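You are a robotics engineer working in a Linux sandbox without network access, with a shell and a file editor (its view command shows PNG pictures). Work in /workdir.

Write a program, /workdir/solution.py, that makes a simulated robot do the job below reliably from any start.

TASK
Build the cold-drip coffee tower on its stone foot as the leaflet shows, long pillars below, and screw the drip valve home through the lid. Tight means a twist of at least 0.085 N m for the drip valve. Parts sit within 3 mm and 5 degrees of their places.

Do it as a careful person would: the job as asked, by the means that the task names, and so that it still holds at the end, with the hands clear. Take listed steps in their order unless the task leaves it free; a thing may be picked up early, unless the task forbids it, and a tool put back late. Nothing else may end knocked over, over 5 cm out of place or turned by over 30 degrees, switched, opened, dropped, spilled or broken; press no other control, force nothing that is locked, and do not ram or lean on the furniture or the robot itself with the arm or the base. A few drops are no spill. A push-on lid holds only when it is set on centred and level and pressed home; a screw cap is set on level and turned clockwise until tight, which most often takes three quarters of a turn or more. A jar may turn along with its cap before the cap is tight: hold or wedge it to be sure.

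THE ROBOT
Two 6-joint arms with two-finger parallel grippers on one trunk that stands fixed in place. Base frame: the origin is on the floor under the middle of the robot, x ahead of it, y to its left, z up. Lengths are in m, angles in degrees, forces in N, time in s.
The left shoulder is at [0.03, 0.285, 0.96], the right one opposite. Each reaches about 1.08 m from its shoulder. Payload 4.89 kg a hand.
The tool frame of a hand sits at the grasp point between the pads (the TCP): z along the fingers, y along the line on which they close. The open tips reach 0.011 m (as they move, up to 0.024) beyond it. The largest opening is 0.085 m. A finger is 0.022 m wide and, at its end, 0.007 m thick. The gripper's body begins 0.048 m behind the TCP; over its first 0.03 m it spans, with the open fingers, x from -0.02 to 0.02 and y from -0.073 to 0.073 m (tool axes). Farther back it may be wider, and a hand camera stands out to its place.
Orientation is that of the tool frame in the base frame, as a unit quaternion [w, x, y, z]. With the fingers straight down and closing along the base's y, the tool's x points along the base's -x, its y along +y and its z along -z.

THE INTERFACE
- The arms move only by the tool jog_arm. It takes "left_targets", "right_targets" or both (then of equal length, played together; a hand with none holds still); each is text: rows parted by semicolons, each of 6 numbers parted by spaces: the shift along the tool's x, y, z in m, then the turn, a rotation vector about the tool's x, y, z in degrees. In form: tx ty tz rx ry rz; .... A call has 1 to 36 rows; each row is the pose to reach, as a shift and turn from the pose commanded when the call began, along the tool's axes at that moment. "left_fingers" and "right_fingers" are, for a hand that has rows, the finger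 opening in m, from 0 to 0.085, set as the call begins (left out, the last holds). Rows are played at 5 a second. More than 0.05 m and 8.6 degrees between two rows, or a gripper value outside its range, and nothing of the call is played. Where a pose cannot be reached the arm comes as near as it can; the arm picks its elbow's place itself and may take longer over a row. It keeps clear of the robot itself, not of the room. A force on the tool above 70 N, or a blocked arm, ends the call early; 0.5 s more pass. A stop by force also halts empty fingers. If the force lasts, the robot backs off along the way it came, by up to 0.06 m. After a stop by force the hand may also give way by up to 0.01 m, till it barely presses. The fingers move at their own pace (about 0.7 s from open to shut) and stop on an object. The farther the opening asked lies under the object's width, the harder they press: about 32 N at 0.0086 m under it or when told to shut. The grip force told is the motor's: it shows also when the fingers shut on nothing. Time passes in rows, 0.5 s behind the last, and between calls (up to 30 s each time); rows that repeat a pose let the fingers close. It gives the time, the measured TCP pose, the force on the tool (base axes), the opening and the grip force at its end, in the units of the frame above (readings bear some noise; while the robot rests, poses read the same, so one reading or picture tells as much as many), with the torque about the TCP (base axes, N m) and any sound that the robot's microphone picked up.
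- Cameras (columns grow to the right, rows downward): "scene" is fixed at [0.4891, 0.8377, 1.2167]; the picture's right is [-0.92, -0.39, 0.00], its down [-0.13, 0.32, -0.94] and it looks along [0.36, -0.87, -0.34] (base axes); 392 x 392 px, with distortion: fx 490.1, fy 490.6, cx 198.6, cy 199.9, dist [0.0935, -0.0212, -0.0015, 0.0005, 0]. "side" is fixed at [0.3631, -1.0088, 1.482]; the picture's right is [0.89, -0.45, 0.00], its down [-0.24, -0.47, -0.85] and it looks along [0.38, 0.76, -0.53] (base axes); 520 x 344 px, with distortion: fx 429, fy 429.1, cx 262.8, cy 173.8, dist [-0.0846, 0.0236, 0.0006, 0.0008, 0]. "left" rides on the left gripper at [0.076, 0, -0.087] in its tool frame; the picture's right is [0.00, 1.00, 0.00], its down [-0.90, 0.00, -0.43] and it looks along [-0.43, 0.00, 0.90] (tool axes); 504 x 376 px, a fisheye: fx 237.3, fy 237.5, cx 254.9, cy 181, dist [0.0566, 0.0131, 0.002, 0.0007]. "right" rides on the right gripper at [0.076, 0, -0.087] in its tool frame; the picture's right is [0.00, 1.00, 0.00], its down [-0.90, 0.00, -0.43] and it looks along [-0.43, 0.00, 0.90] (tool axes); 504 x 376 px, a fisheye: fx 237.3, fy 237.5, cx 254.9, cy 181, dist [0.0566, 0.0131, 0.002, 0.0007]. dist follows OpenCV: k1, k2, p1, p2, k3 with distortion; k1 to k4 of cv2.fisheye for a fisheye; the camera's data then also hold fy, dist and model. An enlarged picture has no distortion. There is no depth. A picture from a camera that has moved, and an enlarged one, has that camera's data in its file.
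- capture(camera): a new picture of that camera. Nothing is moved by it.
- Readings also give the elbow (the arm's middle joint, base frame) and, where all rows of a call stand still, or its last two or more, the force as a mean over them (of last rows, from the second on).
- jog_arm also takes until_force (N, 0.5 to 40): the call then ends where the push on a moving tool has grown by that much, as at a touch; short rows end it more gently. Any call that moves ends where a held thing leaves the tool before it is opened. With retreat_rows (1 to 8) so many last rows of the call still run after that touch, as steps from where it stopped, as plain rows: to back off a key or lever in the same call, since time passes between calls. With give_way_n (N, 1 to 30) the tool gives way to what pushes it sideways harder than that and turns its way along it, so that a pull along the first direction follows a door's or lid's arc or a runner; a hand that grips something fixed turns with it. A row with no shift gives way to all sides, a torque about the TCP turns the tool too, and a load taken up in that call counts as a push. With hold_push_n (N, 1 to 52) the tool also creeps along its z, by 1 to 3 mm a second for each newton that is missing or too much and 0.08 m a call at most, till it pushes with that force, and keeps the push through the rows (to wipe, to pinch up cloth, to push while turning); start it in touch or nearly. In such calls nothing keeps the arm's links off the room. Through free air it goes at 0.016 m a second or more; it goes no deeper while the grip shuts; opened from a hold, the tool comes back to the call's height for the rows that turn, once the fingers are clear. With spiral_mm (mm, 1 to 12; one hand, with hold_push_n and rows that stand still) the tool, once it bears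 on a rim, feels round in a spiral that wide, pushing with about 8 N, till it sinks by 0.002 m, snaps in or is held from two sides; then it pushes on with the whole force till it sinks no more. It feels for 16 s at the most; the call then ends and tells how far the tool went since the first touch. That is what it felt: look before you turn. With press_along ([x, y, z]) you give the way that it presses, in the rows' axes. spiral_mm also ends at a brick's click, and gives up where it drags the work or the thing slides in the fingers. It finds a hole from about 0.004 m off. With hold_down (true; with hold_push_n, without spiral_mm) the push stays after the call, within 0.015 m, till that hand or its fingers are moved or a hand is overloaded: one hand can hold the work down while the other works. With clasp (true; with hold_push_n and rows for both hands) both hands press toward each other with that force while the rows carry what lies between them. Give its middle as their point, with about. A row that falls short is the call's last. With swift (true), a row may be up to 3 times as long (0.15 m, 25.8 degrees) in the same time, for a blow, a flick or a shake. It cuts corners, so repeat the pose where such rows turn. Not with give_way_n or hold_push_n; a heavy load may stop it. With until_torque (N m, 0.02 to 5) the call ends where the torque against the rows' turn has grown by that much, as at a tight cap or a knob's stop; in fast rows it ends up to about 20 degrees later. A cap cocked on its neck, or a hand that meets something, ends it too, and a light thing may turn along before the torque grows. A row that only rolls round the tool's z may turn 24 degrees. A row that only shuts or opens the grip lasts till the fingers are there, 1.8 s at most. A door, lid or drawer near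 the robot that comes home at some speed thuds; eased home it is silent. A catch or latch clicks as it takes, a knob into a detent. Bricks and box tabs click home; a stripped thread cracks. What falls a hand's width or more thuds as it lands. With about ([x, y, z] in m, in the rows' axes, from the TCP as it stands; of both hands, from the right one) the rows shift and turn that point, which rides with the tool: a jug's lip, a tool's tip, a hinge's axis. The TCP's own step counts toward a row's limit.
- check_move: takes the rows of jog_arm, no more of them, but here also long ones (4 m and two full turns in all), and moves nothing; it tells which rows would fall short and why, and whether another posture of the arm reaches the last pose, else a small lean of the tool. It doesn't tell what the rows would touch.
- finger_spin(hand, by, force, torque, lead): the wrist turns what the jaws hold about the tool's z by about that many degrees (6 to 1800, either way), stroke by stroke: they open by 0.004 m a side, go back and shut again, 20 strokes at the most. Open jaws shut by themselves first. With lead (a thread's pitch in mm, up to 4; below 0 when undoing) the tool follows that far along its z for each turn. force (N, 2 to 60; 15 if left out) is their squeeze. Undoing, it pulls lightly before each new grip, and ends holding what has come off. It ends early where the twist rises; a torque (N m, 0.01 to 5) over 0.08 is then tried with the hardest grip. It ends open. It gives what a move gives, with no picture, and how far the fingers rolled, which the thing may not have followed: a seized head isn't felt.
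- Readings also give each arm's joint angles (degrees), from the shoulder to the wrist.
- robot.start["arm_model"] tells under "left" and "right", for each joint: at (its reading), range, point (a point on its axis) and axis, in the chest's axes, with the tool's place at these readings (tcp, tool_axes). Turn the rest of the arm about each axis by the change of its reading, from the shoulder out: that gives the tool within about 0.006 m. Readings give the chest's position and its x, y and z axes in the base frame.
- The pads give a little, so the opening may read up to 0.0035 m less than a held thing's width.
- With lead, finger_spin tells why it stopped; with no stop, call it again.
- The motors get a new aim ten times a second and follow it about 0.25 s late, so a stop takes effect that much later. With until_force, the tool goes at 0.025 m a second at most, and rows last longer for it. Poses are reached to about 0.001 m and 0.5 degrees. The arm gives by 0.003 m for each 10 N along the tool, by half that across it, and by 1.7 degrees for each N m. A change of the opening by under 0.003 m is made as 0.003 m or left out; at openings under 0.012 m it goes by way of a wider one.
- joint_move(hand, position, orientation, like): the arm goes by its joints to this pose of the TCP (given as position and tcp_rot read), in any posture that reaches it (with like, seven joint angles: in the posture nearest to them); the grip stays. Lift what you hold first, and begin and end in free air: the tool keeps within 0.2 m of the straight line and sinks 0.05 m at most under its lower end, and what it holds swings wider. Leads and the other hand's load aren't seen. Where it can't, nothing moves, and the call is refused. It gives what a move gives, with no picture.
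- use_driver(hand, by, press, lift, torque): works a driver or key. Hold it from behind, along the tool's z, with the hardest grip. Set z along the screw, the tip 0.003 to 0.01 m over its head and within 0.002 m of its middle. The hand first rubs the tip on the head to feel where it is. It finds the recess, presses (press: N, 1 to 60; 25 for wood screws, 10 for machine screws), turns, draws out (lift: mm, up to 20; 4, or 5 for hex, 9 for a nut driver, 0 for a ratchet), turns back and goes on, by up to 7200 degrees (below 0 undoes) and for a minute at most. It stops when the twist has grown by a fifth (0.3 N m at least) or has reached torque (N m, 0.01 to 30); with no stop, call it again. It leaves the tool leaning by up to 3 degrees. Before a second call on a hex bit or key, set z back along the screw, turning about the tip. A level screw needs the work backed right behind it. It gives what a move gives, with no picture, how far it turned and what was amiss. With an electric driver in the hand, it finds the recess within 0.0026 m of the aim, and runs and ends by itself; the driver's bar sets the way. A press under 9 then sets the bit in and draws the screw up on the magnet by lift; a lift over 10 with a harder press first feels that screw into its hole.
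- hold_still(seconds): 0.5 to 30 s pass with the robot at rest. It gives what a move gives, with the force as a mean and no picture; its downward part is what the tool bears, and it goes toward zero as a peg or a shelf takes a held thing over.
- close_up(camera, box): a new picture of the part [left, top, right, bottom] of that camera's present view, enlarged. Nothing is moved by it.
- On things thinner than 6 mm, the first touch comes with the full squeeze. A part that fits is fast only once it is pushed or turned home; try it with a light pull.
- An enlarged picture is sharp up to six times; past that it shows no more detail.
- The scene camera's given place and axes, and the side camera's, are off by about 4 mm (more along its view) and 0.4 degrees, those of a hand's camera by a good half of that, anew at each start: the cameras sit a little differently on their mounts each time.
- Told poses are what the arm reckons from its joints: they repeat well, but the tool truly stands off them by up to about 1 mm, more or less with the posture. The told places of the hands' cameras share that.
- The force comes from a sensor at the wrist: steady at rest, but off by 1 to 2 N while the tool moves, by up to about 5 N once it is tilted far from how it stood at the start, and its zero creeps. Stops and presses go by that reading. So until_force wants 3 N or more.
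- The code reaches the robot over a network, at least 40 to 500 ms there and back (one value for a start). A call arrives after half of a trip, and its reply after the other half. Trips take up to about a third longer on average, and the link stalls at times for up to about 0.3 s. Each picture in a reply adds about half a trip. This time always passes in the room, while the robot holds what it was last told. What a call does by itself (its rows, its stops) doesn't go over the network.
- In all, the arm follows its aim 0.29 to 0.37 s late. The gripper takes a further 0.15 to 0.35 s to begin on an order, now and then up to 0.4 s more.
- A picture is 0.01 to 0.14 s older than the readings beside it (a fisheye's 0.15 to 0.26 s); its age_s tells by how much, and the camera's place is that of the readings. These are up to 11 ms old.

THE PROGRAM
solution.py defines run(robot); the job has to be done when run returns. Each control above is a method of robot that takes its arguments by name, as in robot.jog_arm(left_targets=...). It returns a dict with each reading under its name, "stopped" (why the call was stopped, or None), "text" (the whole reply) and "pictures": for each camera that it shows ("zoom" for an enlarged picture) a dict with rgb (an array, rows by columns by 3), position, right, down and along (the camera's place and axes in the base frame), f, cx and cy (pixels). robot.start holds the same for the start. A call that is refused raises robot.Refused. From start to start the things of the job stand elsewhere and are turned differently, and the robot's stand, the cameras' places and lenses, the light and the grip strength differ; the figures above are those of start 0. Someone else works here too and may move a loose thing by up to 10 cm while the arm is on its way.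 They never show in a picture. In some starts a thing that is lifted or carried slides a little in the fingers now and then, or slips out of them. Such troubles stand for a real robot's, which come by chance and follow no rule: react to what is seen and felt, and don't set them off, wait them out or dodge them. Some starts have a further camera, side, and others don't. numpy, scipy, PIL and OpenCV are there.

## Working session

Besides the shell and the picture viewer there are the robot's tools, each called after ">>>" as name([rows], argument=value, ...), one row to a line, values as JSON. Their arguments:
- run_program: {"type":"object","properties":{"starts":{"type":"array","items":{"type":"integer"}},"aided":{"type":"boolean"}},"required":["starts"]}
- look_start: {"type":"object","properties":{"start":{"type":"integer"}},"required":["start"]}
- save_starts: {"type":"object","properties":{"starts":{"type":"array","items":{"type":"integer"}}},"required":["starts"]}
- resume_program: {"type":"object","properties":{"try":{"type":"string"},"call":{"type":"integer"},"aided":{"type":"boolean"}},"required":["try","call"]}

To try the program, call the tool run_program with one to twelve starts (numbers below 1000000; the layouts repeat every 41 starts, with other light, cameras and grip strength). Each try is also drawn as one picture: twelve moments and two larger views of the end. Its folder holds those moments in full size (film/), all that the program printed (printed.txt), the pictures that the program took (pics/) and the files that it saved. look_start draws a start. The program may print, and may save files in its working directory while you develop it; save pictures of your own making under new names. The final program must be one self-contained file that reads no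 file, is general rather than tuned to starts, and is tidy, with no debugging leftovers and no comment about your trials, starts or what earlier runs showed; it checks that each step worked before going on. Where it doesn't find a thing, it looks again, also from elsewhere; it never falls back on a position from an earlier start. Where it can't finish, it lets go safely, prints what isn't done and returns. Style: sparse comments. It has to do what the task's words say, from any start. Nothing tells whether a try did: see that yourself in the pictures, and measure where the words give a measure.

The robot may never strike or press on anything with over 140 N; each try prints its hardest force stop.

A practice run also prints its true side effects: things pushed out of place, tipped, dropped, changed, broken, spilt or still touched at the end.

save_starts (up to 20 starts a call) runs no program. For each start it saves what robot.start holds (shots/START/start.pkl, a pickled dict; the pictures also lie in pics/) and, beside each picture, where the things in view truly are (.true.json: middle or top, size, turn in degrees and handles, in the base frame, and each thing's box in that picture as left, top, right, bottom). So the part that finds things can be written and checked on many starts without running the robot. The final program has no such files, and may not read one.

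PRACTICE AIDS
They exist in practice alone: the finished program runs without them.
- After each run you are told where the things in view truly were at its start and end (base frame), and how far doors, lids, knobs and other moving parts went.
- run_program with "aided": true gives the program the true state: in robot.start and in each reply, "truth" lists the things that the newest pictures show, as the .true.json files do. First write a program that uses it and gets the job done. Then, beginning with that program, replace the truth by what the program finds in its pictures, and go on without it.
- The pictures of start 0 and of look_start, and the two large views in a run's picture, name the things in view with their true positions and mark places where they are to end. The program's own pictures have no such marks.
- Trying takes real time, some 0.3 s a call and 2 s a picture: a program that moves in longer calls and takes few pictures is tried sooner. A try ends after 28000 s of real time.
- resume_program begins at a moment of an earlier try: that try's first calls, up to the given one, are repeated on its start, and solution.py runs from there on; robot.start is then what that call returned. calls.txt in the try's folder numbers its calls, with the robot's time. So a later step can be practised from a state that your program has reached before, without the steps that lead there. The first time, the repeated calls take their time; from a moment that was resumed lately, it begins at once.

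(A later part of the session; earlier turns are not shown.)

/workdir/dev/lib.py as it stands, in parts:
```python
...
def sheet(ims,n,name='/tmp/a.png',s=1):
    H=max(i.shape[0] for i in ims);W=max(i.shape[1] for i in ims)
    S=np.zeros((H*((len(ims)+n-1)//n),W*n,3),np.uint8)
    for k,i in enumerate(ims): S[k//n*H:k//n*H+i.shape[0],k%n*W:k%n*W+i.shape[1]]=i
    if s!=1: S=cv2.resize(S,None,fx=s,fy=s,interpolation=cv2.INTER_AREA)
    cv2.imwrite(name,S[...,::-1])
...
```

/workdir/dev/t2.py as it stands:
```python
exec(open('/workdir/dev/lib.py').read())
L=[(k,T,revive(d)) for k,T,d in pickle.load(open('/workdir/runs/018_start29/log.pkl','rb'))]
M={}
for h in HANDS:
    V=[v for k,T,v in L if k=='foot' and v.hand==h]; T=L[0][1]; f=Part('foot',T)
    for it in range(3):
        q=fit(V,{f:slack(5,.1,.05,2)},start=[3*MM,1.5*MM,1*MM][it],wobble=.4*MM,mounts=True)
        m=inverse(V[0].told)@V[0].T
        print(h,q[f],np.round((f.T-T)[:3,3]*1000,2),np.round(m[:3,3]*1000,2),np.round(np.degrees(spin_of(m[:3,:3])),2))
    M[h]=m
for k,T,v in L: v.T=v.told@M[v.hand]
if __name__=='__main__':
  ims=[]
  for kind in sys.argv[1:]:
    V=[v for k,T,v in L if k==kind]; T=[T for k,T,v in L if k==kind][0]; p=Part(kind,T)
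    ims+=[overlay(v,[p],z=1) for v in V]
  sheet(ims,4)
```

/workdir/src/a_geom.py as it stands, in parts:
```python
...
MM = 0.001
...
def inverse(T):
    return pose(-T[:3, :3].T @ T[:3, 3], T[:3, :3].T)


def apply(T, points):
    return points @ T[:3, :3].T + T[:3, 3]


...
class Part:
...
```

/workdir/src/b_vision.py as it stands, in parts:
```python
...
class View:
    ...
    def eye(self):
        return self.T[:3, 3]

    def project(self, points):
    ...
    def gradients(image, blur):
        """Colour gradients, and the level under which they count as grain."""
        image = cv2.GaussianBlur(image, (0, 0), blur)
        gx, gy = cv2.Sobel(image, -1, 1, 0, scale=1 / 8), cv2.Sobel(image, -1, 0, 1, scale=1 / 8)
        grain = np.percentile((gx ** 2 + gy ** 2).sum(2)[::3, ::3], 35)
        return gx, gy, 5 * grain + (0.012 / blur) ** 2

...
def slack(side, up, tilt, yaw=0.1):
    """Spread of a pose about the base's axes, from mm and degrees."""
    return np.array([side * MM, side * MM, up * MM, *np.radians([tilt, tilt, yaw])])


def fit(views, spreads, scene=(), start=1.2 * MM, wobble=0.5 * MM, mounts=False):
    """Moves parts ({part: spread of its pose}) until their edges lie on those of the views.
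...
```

View /tmp/a.png

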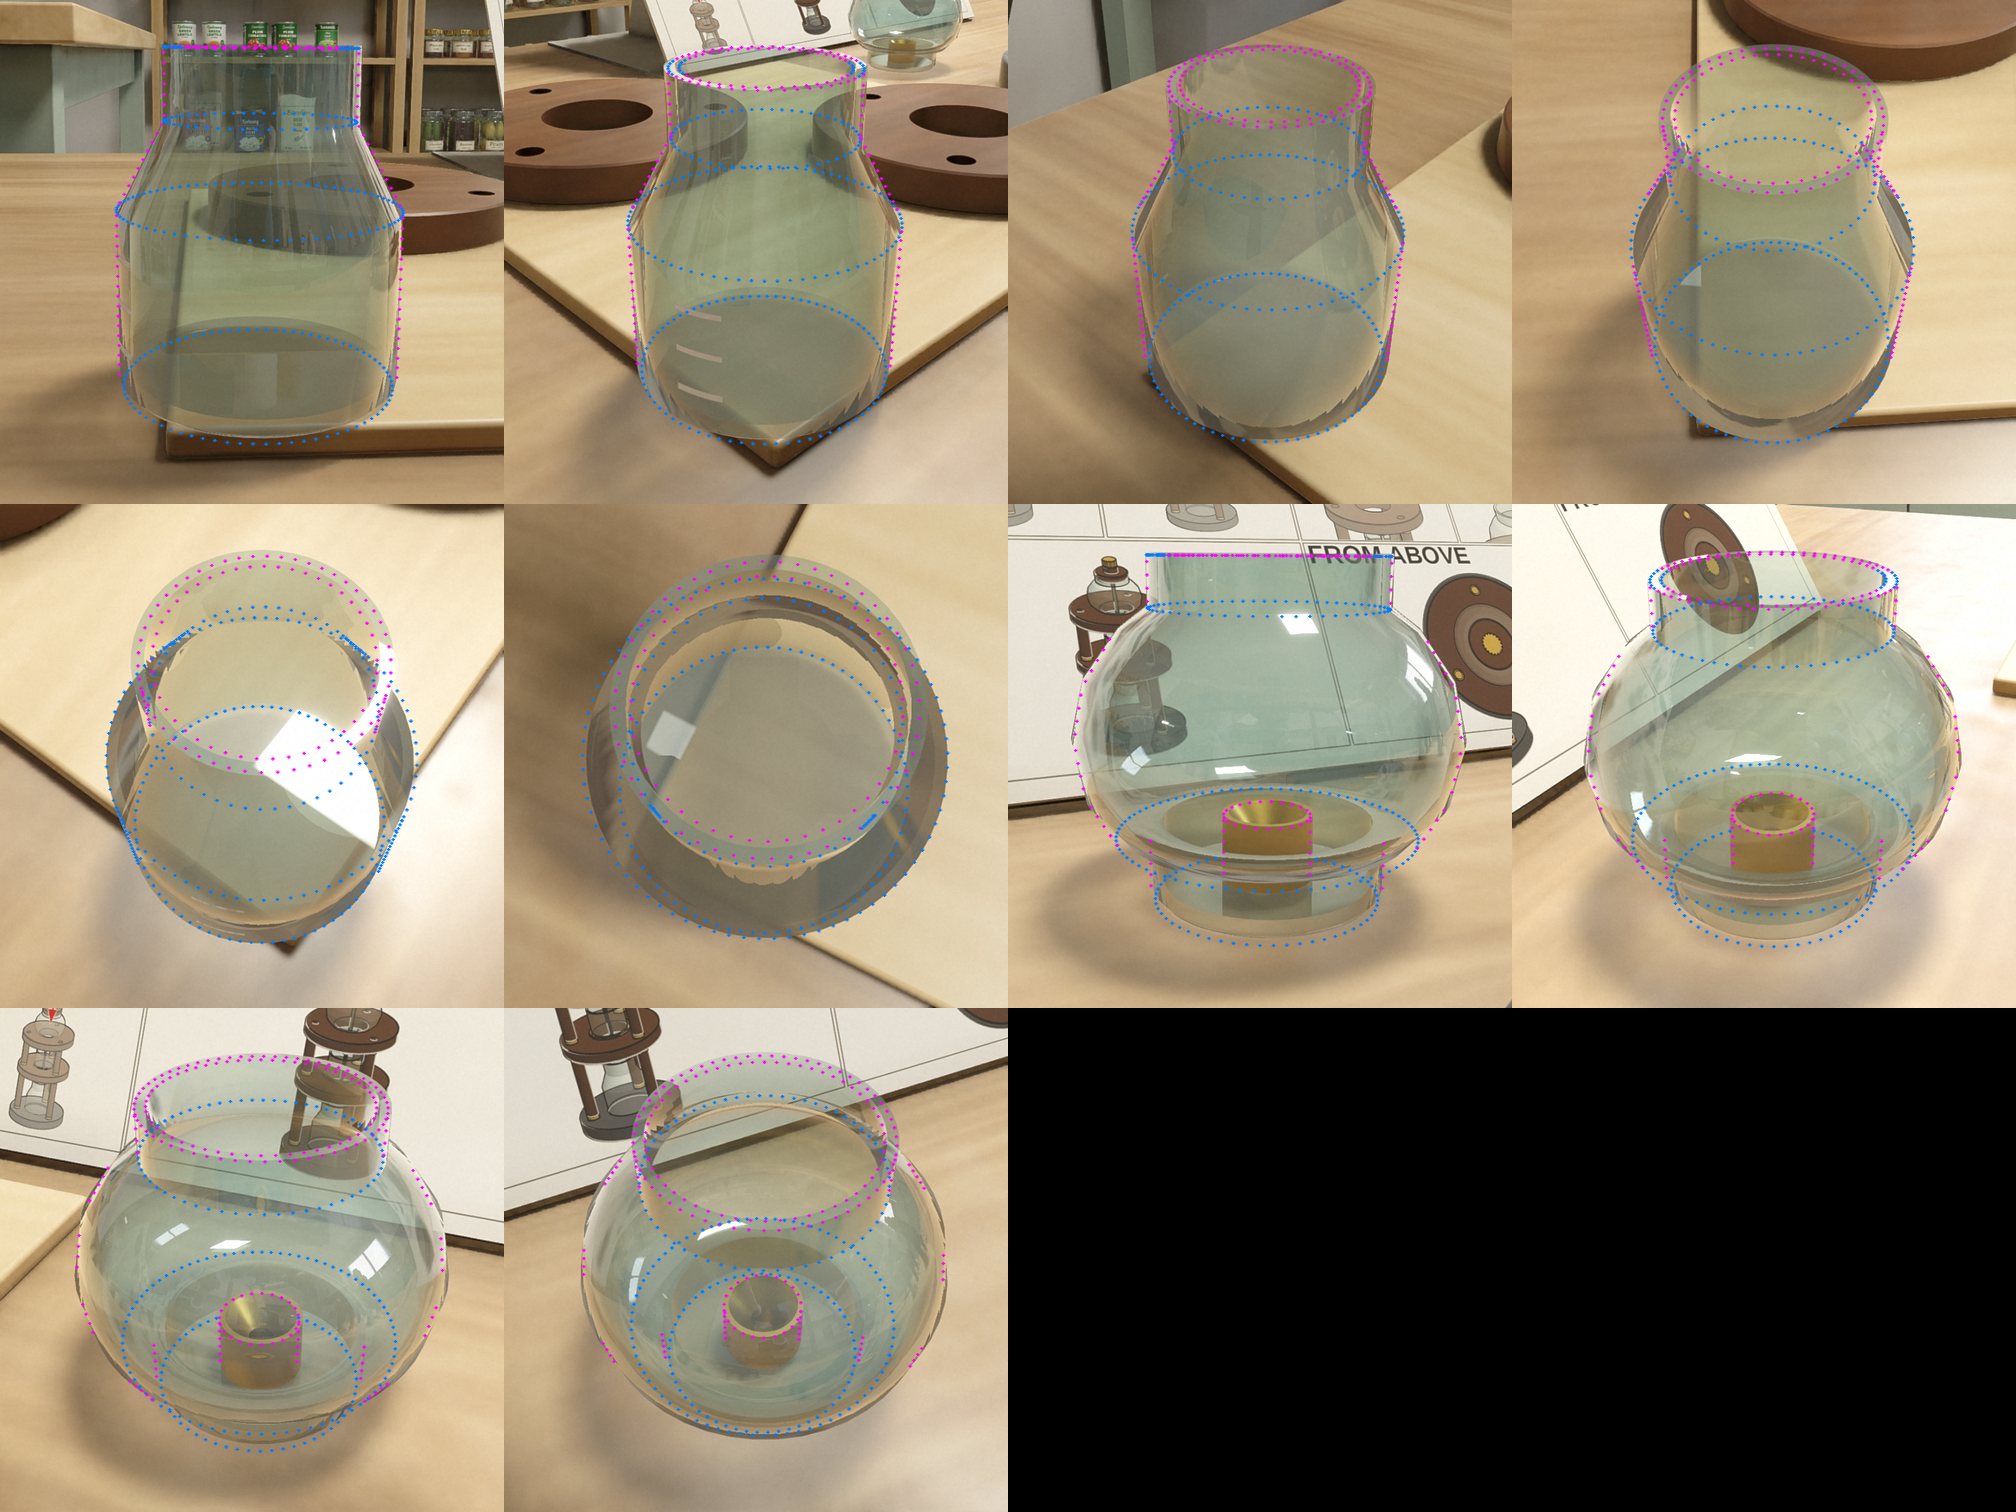

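```bash
cd /workdir/dev; cat > t3.py <<'E'
__name__='x'
exec(open('/workdir/dev/t2.py').read())
from scipy.ndimage import maximum_filter
def strength(v,P,Tn):
    px=v.project(P); t=v.project(P+1e-4*Tn)-px; t/=np.hypot(*t.T)[:,None]+1e-12; n=t[:,::-1]*[-1,1]
    if 'g' not in v.maps: v.maps['g']=v.gradients(v.image,.9)
    gx,gy,gr=v.maps['g']
    def at(p):
        p=np.ascontiguousarray(p.astype(np.float32).reshape(-1,72,2)); a=cv2.remap(gx,p,None,cv2.INTER_LINEAR).reshape(-1,3); b=cv2.remap(gy,p,None,cv2.INTER_LINEAR).reshape(-1,3)
        return ((a*n[:,:1]+b*n[:,1:])**2).sum(1),((a*n[:,1:]-b*n[:,:1])**2).sum(1)
    a,b=at(px); a1,_=at(px+n*1.2); a2,_=at(px-n*1.2)
    return a/(a+6*b+gr)*((a>a1)&(a>a2))
ims=[]
for kind in sys.argv[1:]:
    V=[v for k,T,v in L if k==kind]; T=[T for k,T,v in L if k==kind][0]; p=Part(kind,T)
    for v in V: v.T=v.told@M[v.hand]
    q=fit(V,{p:slack(1,.15,2 if kind=='valve' else .1,1)},wobble=.3*MM); print(kind,q[p],np.round((p.T-T)[:3,3]*1000,2))
    rs=np.arange(1,p.shape.radius/MM+3,.2); zs=np.arange(-2,p.shape.height/MM+3,.2); a=np.arange(72)*2*np.pi/72
    S=np.zeros((len(zs),len(rs)))
    for i,z in enumerate(zs):
        P=np.stack([np.outer(rs,np.cos(a)),np.outer(rs,np.sin(a)),np.full((len(rs),72),z)],2).reshape(-1,3)*MM
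        Tn=np.tile(np.c_[-np.sin(a),np.cos(a),0*a],(len(rs),1))
        for v in V: S[i]+=strength(v,apply(p.T,P),Tn@p.T[:3,:3].T).reshape(len(rs),72).mean(1)/len(V)
    S=cv2.GaussianBlur(S,(0,0),.7)
    pk=np.argwhere(S==maximum_filter(S,7)); pk=sorted(pk,key=lambda k:-S[tuple(k)])[:16]
    print('  ',' '.join('(%.1f,%.1f):%.2f'%(rs[j],zs[i],S[i,j]) for i,j in pk))
    if kind in('globe','carafe','beaker'):
        v=V[0]; eye=apply(inverse(p.T),v.eye); row=[]
        for sg in(1,-1):
            R,Z=np.meshgrid(np.arange(0,50,.1),np.arange(90,-5,-.1)); th=math.atan2(eye[1],eye[0])+sg*np.arccos(R*MM/math.hypot(*eye[:2]))
            px=v.project(apply(p.T,np.stack([R*np.cos(th),R*np.sin(th),Z],2).reshape(-1,3)*MM)).reshape(*R.shape,2).astype(np.float32)
            im=cv2.remap(v.rgb,px,None,cv2.INTER_CUBIC)
            im[::100]=im[::100]//2+np.uint8([120,0,0]); im[:,::100]=im[:,::100]//2+np.uint8([120,0,0]); ims.append(im)
if ims: sheet(ims,4)
E
python3 t3.py foot shelf lid filter valve beaker globe carafe 2>&1 | tail -16
```

```text
foot 0.7422207151198531 [ 0.43 -0.44  0.12]
   (37.4,23.8):0.56 (81.8,23.0):0.50 (37.0,20.4):0.45 (82.0,2.6):0.14 (82.2,1.0):0.12 (82.4,17.2):0.11 (42.2,15.6):0.11 (82.4,15.8):0.11 (83.6,16.6):0.10 (30.8,26.2):0.10 (44.2,17.8):0.10 (39.0,14.6):0.10 (84.0,14.8):0.10 (82.4,8.8):0.10 (84.6,13.0):0.10 (84.4,8.2):0.10
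shelf 0.7357364461911983 [ 0.49 -0.28 -0.09]
   (28.4,18.2):0.64 (77.0,18.2):0.57 (78.0,17.4):0.50 (28.4,0.2):0.31 (28.8,-2.0):0.19 (78.4,13.2):0.14 (78.0,1.4):0.13 (23.6,2.4):0.12 (24.2,0.4):0.12 (29.8,-2.0):0.12 (80.8,6.8):0.11 (25.0,6.4):0.11 (22.6,4.2):0.11 (23.8,3.4):0.11 (20.4,5.8):0.11 (25.6,5.4):0.11
lid 0.6650391324310615 [ 0.28 -0.49 -0.19]
   (5.4,26.8):0.33 (12.4,25.6):0.29 (29.0,13.8):0.27 (27.4,15.2):0.25 (3.6,24.6):0.23 (12.6,15.4):0.21 (29.0,7.8):0.15 (10.4,27.0):0.13 (28.6,0.8):0.13 (5.4,25.2):0.12 (3.6,23.0):0.12 (1.0,24.2):0.11 (2.8,28.2):0.11 (1.0,26.0):0.11 (1.4,28.4):0.11 (5.2,23.6):0.10
filter 0.7580369429247088 [ 0.91 -0.49  0.3 ]
   (23.0,4.0):0.28 (23.8,1.6):0.22 (24.0,0.6):0.21 (5.0,90.4):0.20 (7.0,88.2):0.20 (5.8,90.2):0.19 (7.2,74.4):0.18 (5.4,88.2):0.16 (4.0,88.2):0.15 (2.0,88.2):0.14 (2.4,4.0):0.14 (1.8,73.8):0.14 (1.0,88.2):0.14 (2.2,2.4):0.12 (1.0,92.0):0.11 (4.2,74.0):0.10
valve 0.6578457346676566 [ 0.69 -0.51  0.26]
   (9.0,24.6):0.21 (4.4,25.2):0.19 (9.4,0.6):0.16 (12.2,97.6):0.16 (9.0,97.6):0.15 (9.8,97.6):0.15 (8.6,-1.0):0.14 (2.2,111.6):0.14 (11.0,110.2):0.14 (1.4,110.2):0.14 (5.4,97.6):0.14 (12.4,109.2):0.14 (6.2,97.6):0.14 (8.6,110.8):0.13 (4.4,97.6):0.13 (10.0,110.6):0.13
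beaker 0.6651983306437345 [ 0.2  -0.58  0.01]
   (3.0,5.0):0.30 (32.4,39.4):0.29 (27.8,76.0):0.26 (27.8,39.6):0.26 (25.0,76.6):0.22 (25.2,4.6):0.20 (27.6,2.4):0.20 (27.6,36.8):0.20 (32.6,36.8):0.19 (3.2,0.8):0.17 (25.4,0.6):0.14 (26.6,-2.0):0.12 (28.0,41.8):0.12 (3.2,2.2):0.12 (30.8,36.0):0.11 (25.2,43.8):0.11
globe 0.5541403903734262 [-0.22  0.    0.35]
   (10.2,20.0):0.31 (28.0,82.2):0.28 (9.4,20.6):0.27 (25.0,19.0):0.27 (26.4,82.2):0.24 (25.2,4.8):0.21 (4.6,84.4):0.21 (10.4,4.4):0.21 (3.8,84.4):0.20 (1.8,84.4):0.20 (6.8,82.2):0.18 (27.2,2.6):0.18 (4.6,82.2):0.17 (10.4,82.2):0.17 (2.6,82.2):0.17 (1.2,82.2):0.17
carafe 0.38260842455821026 [-0.05 -0.05  0.02]
   (22.0,86.4):0.21 (33.0,4.8):0.20 (24.6,86.6):0.19 (35.4,1.0):0.18 (31.8,5.4):0.15 (36.0,3.6):0.15 (32.8,6.0):0.14 (33.8,1.6):0.14 (35.0,-0.6):0.14 (1.0,82.2):0.13 (2.0,82.2):0.12 (21.8,83.8):0.12 (15.4,83.6):0.12 (1.2,88.6):0.12 (31.4,2.6):0.12 (21.0,85.4):0.11
```

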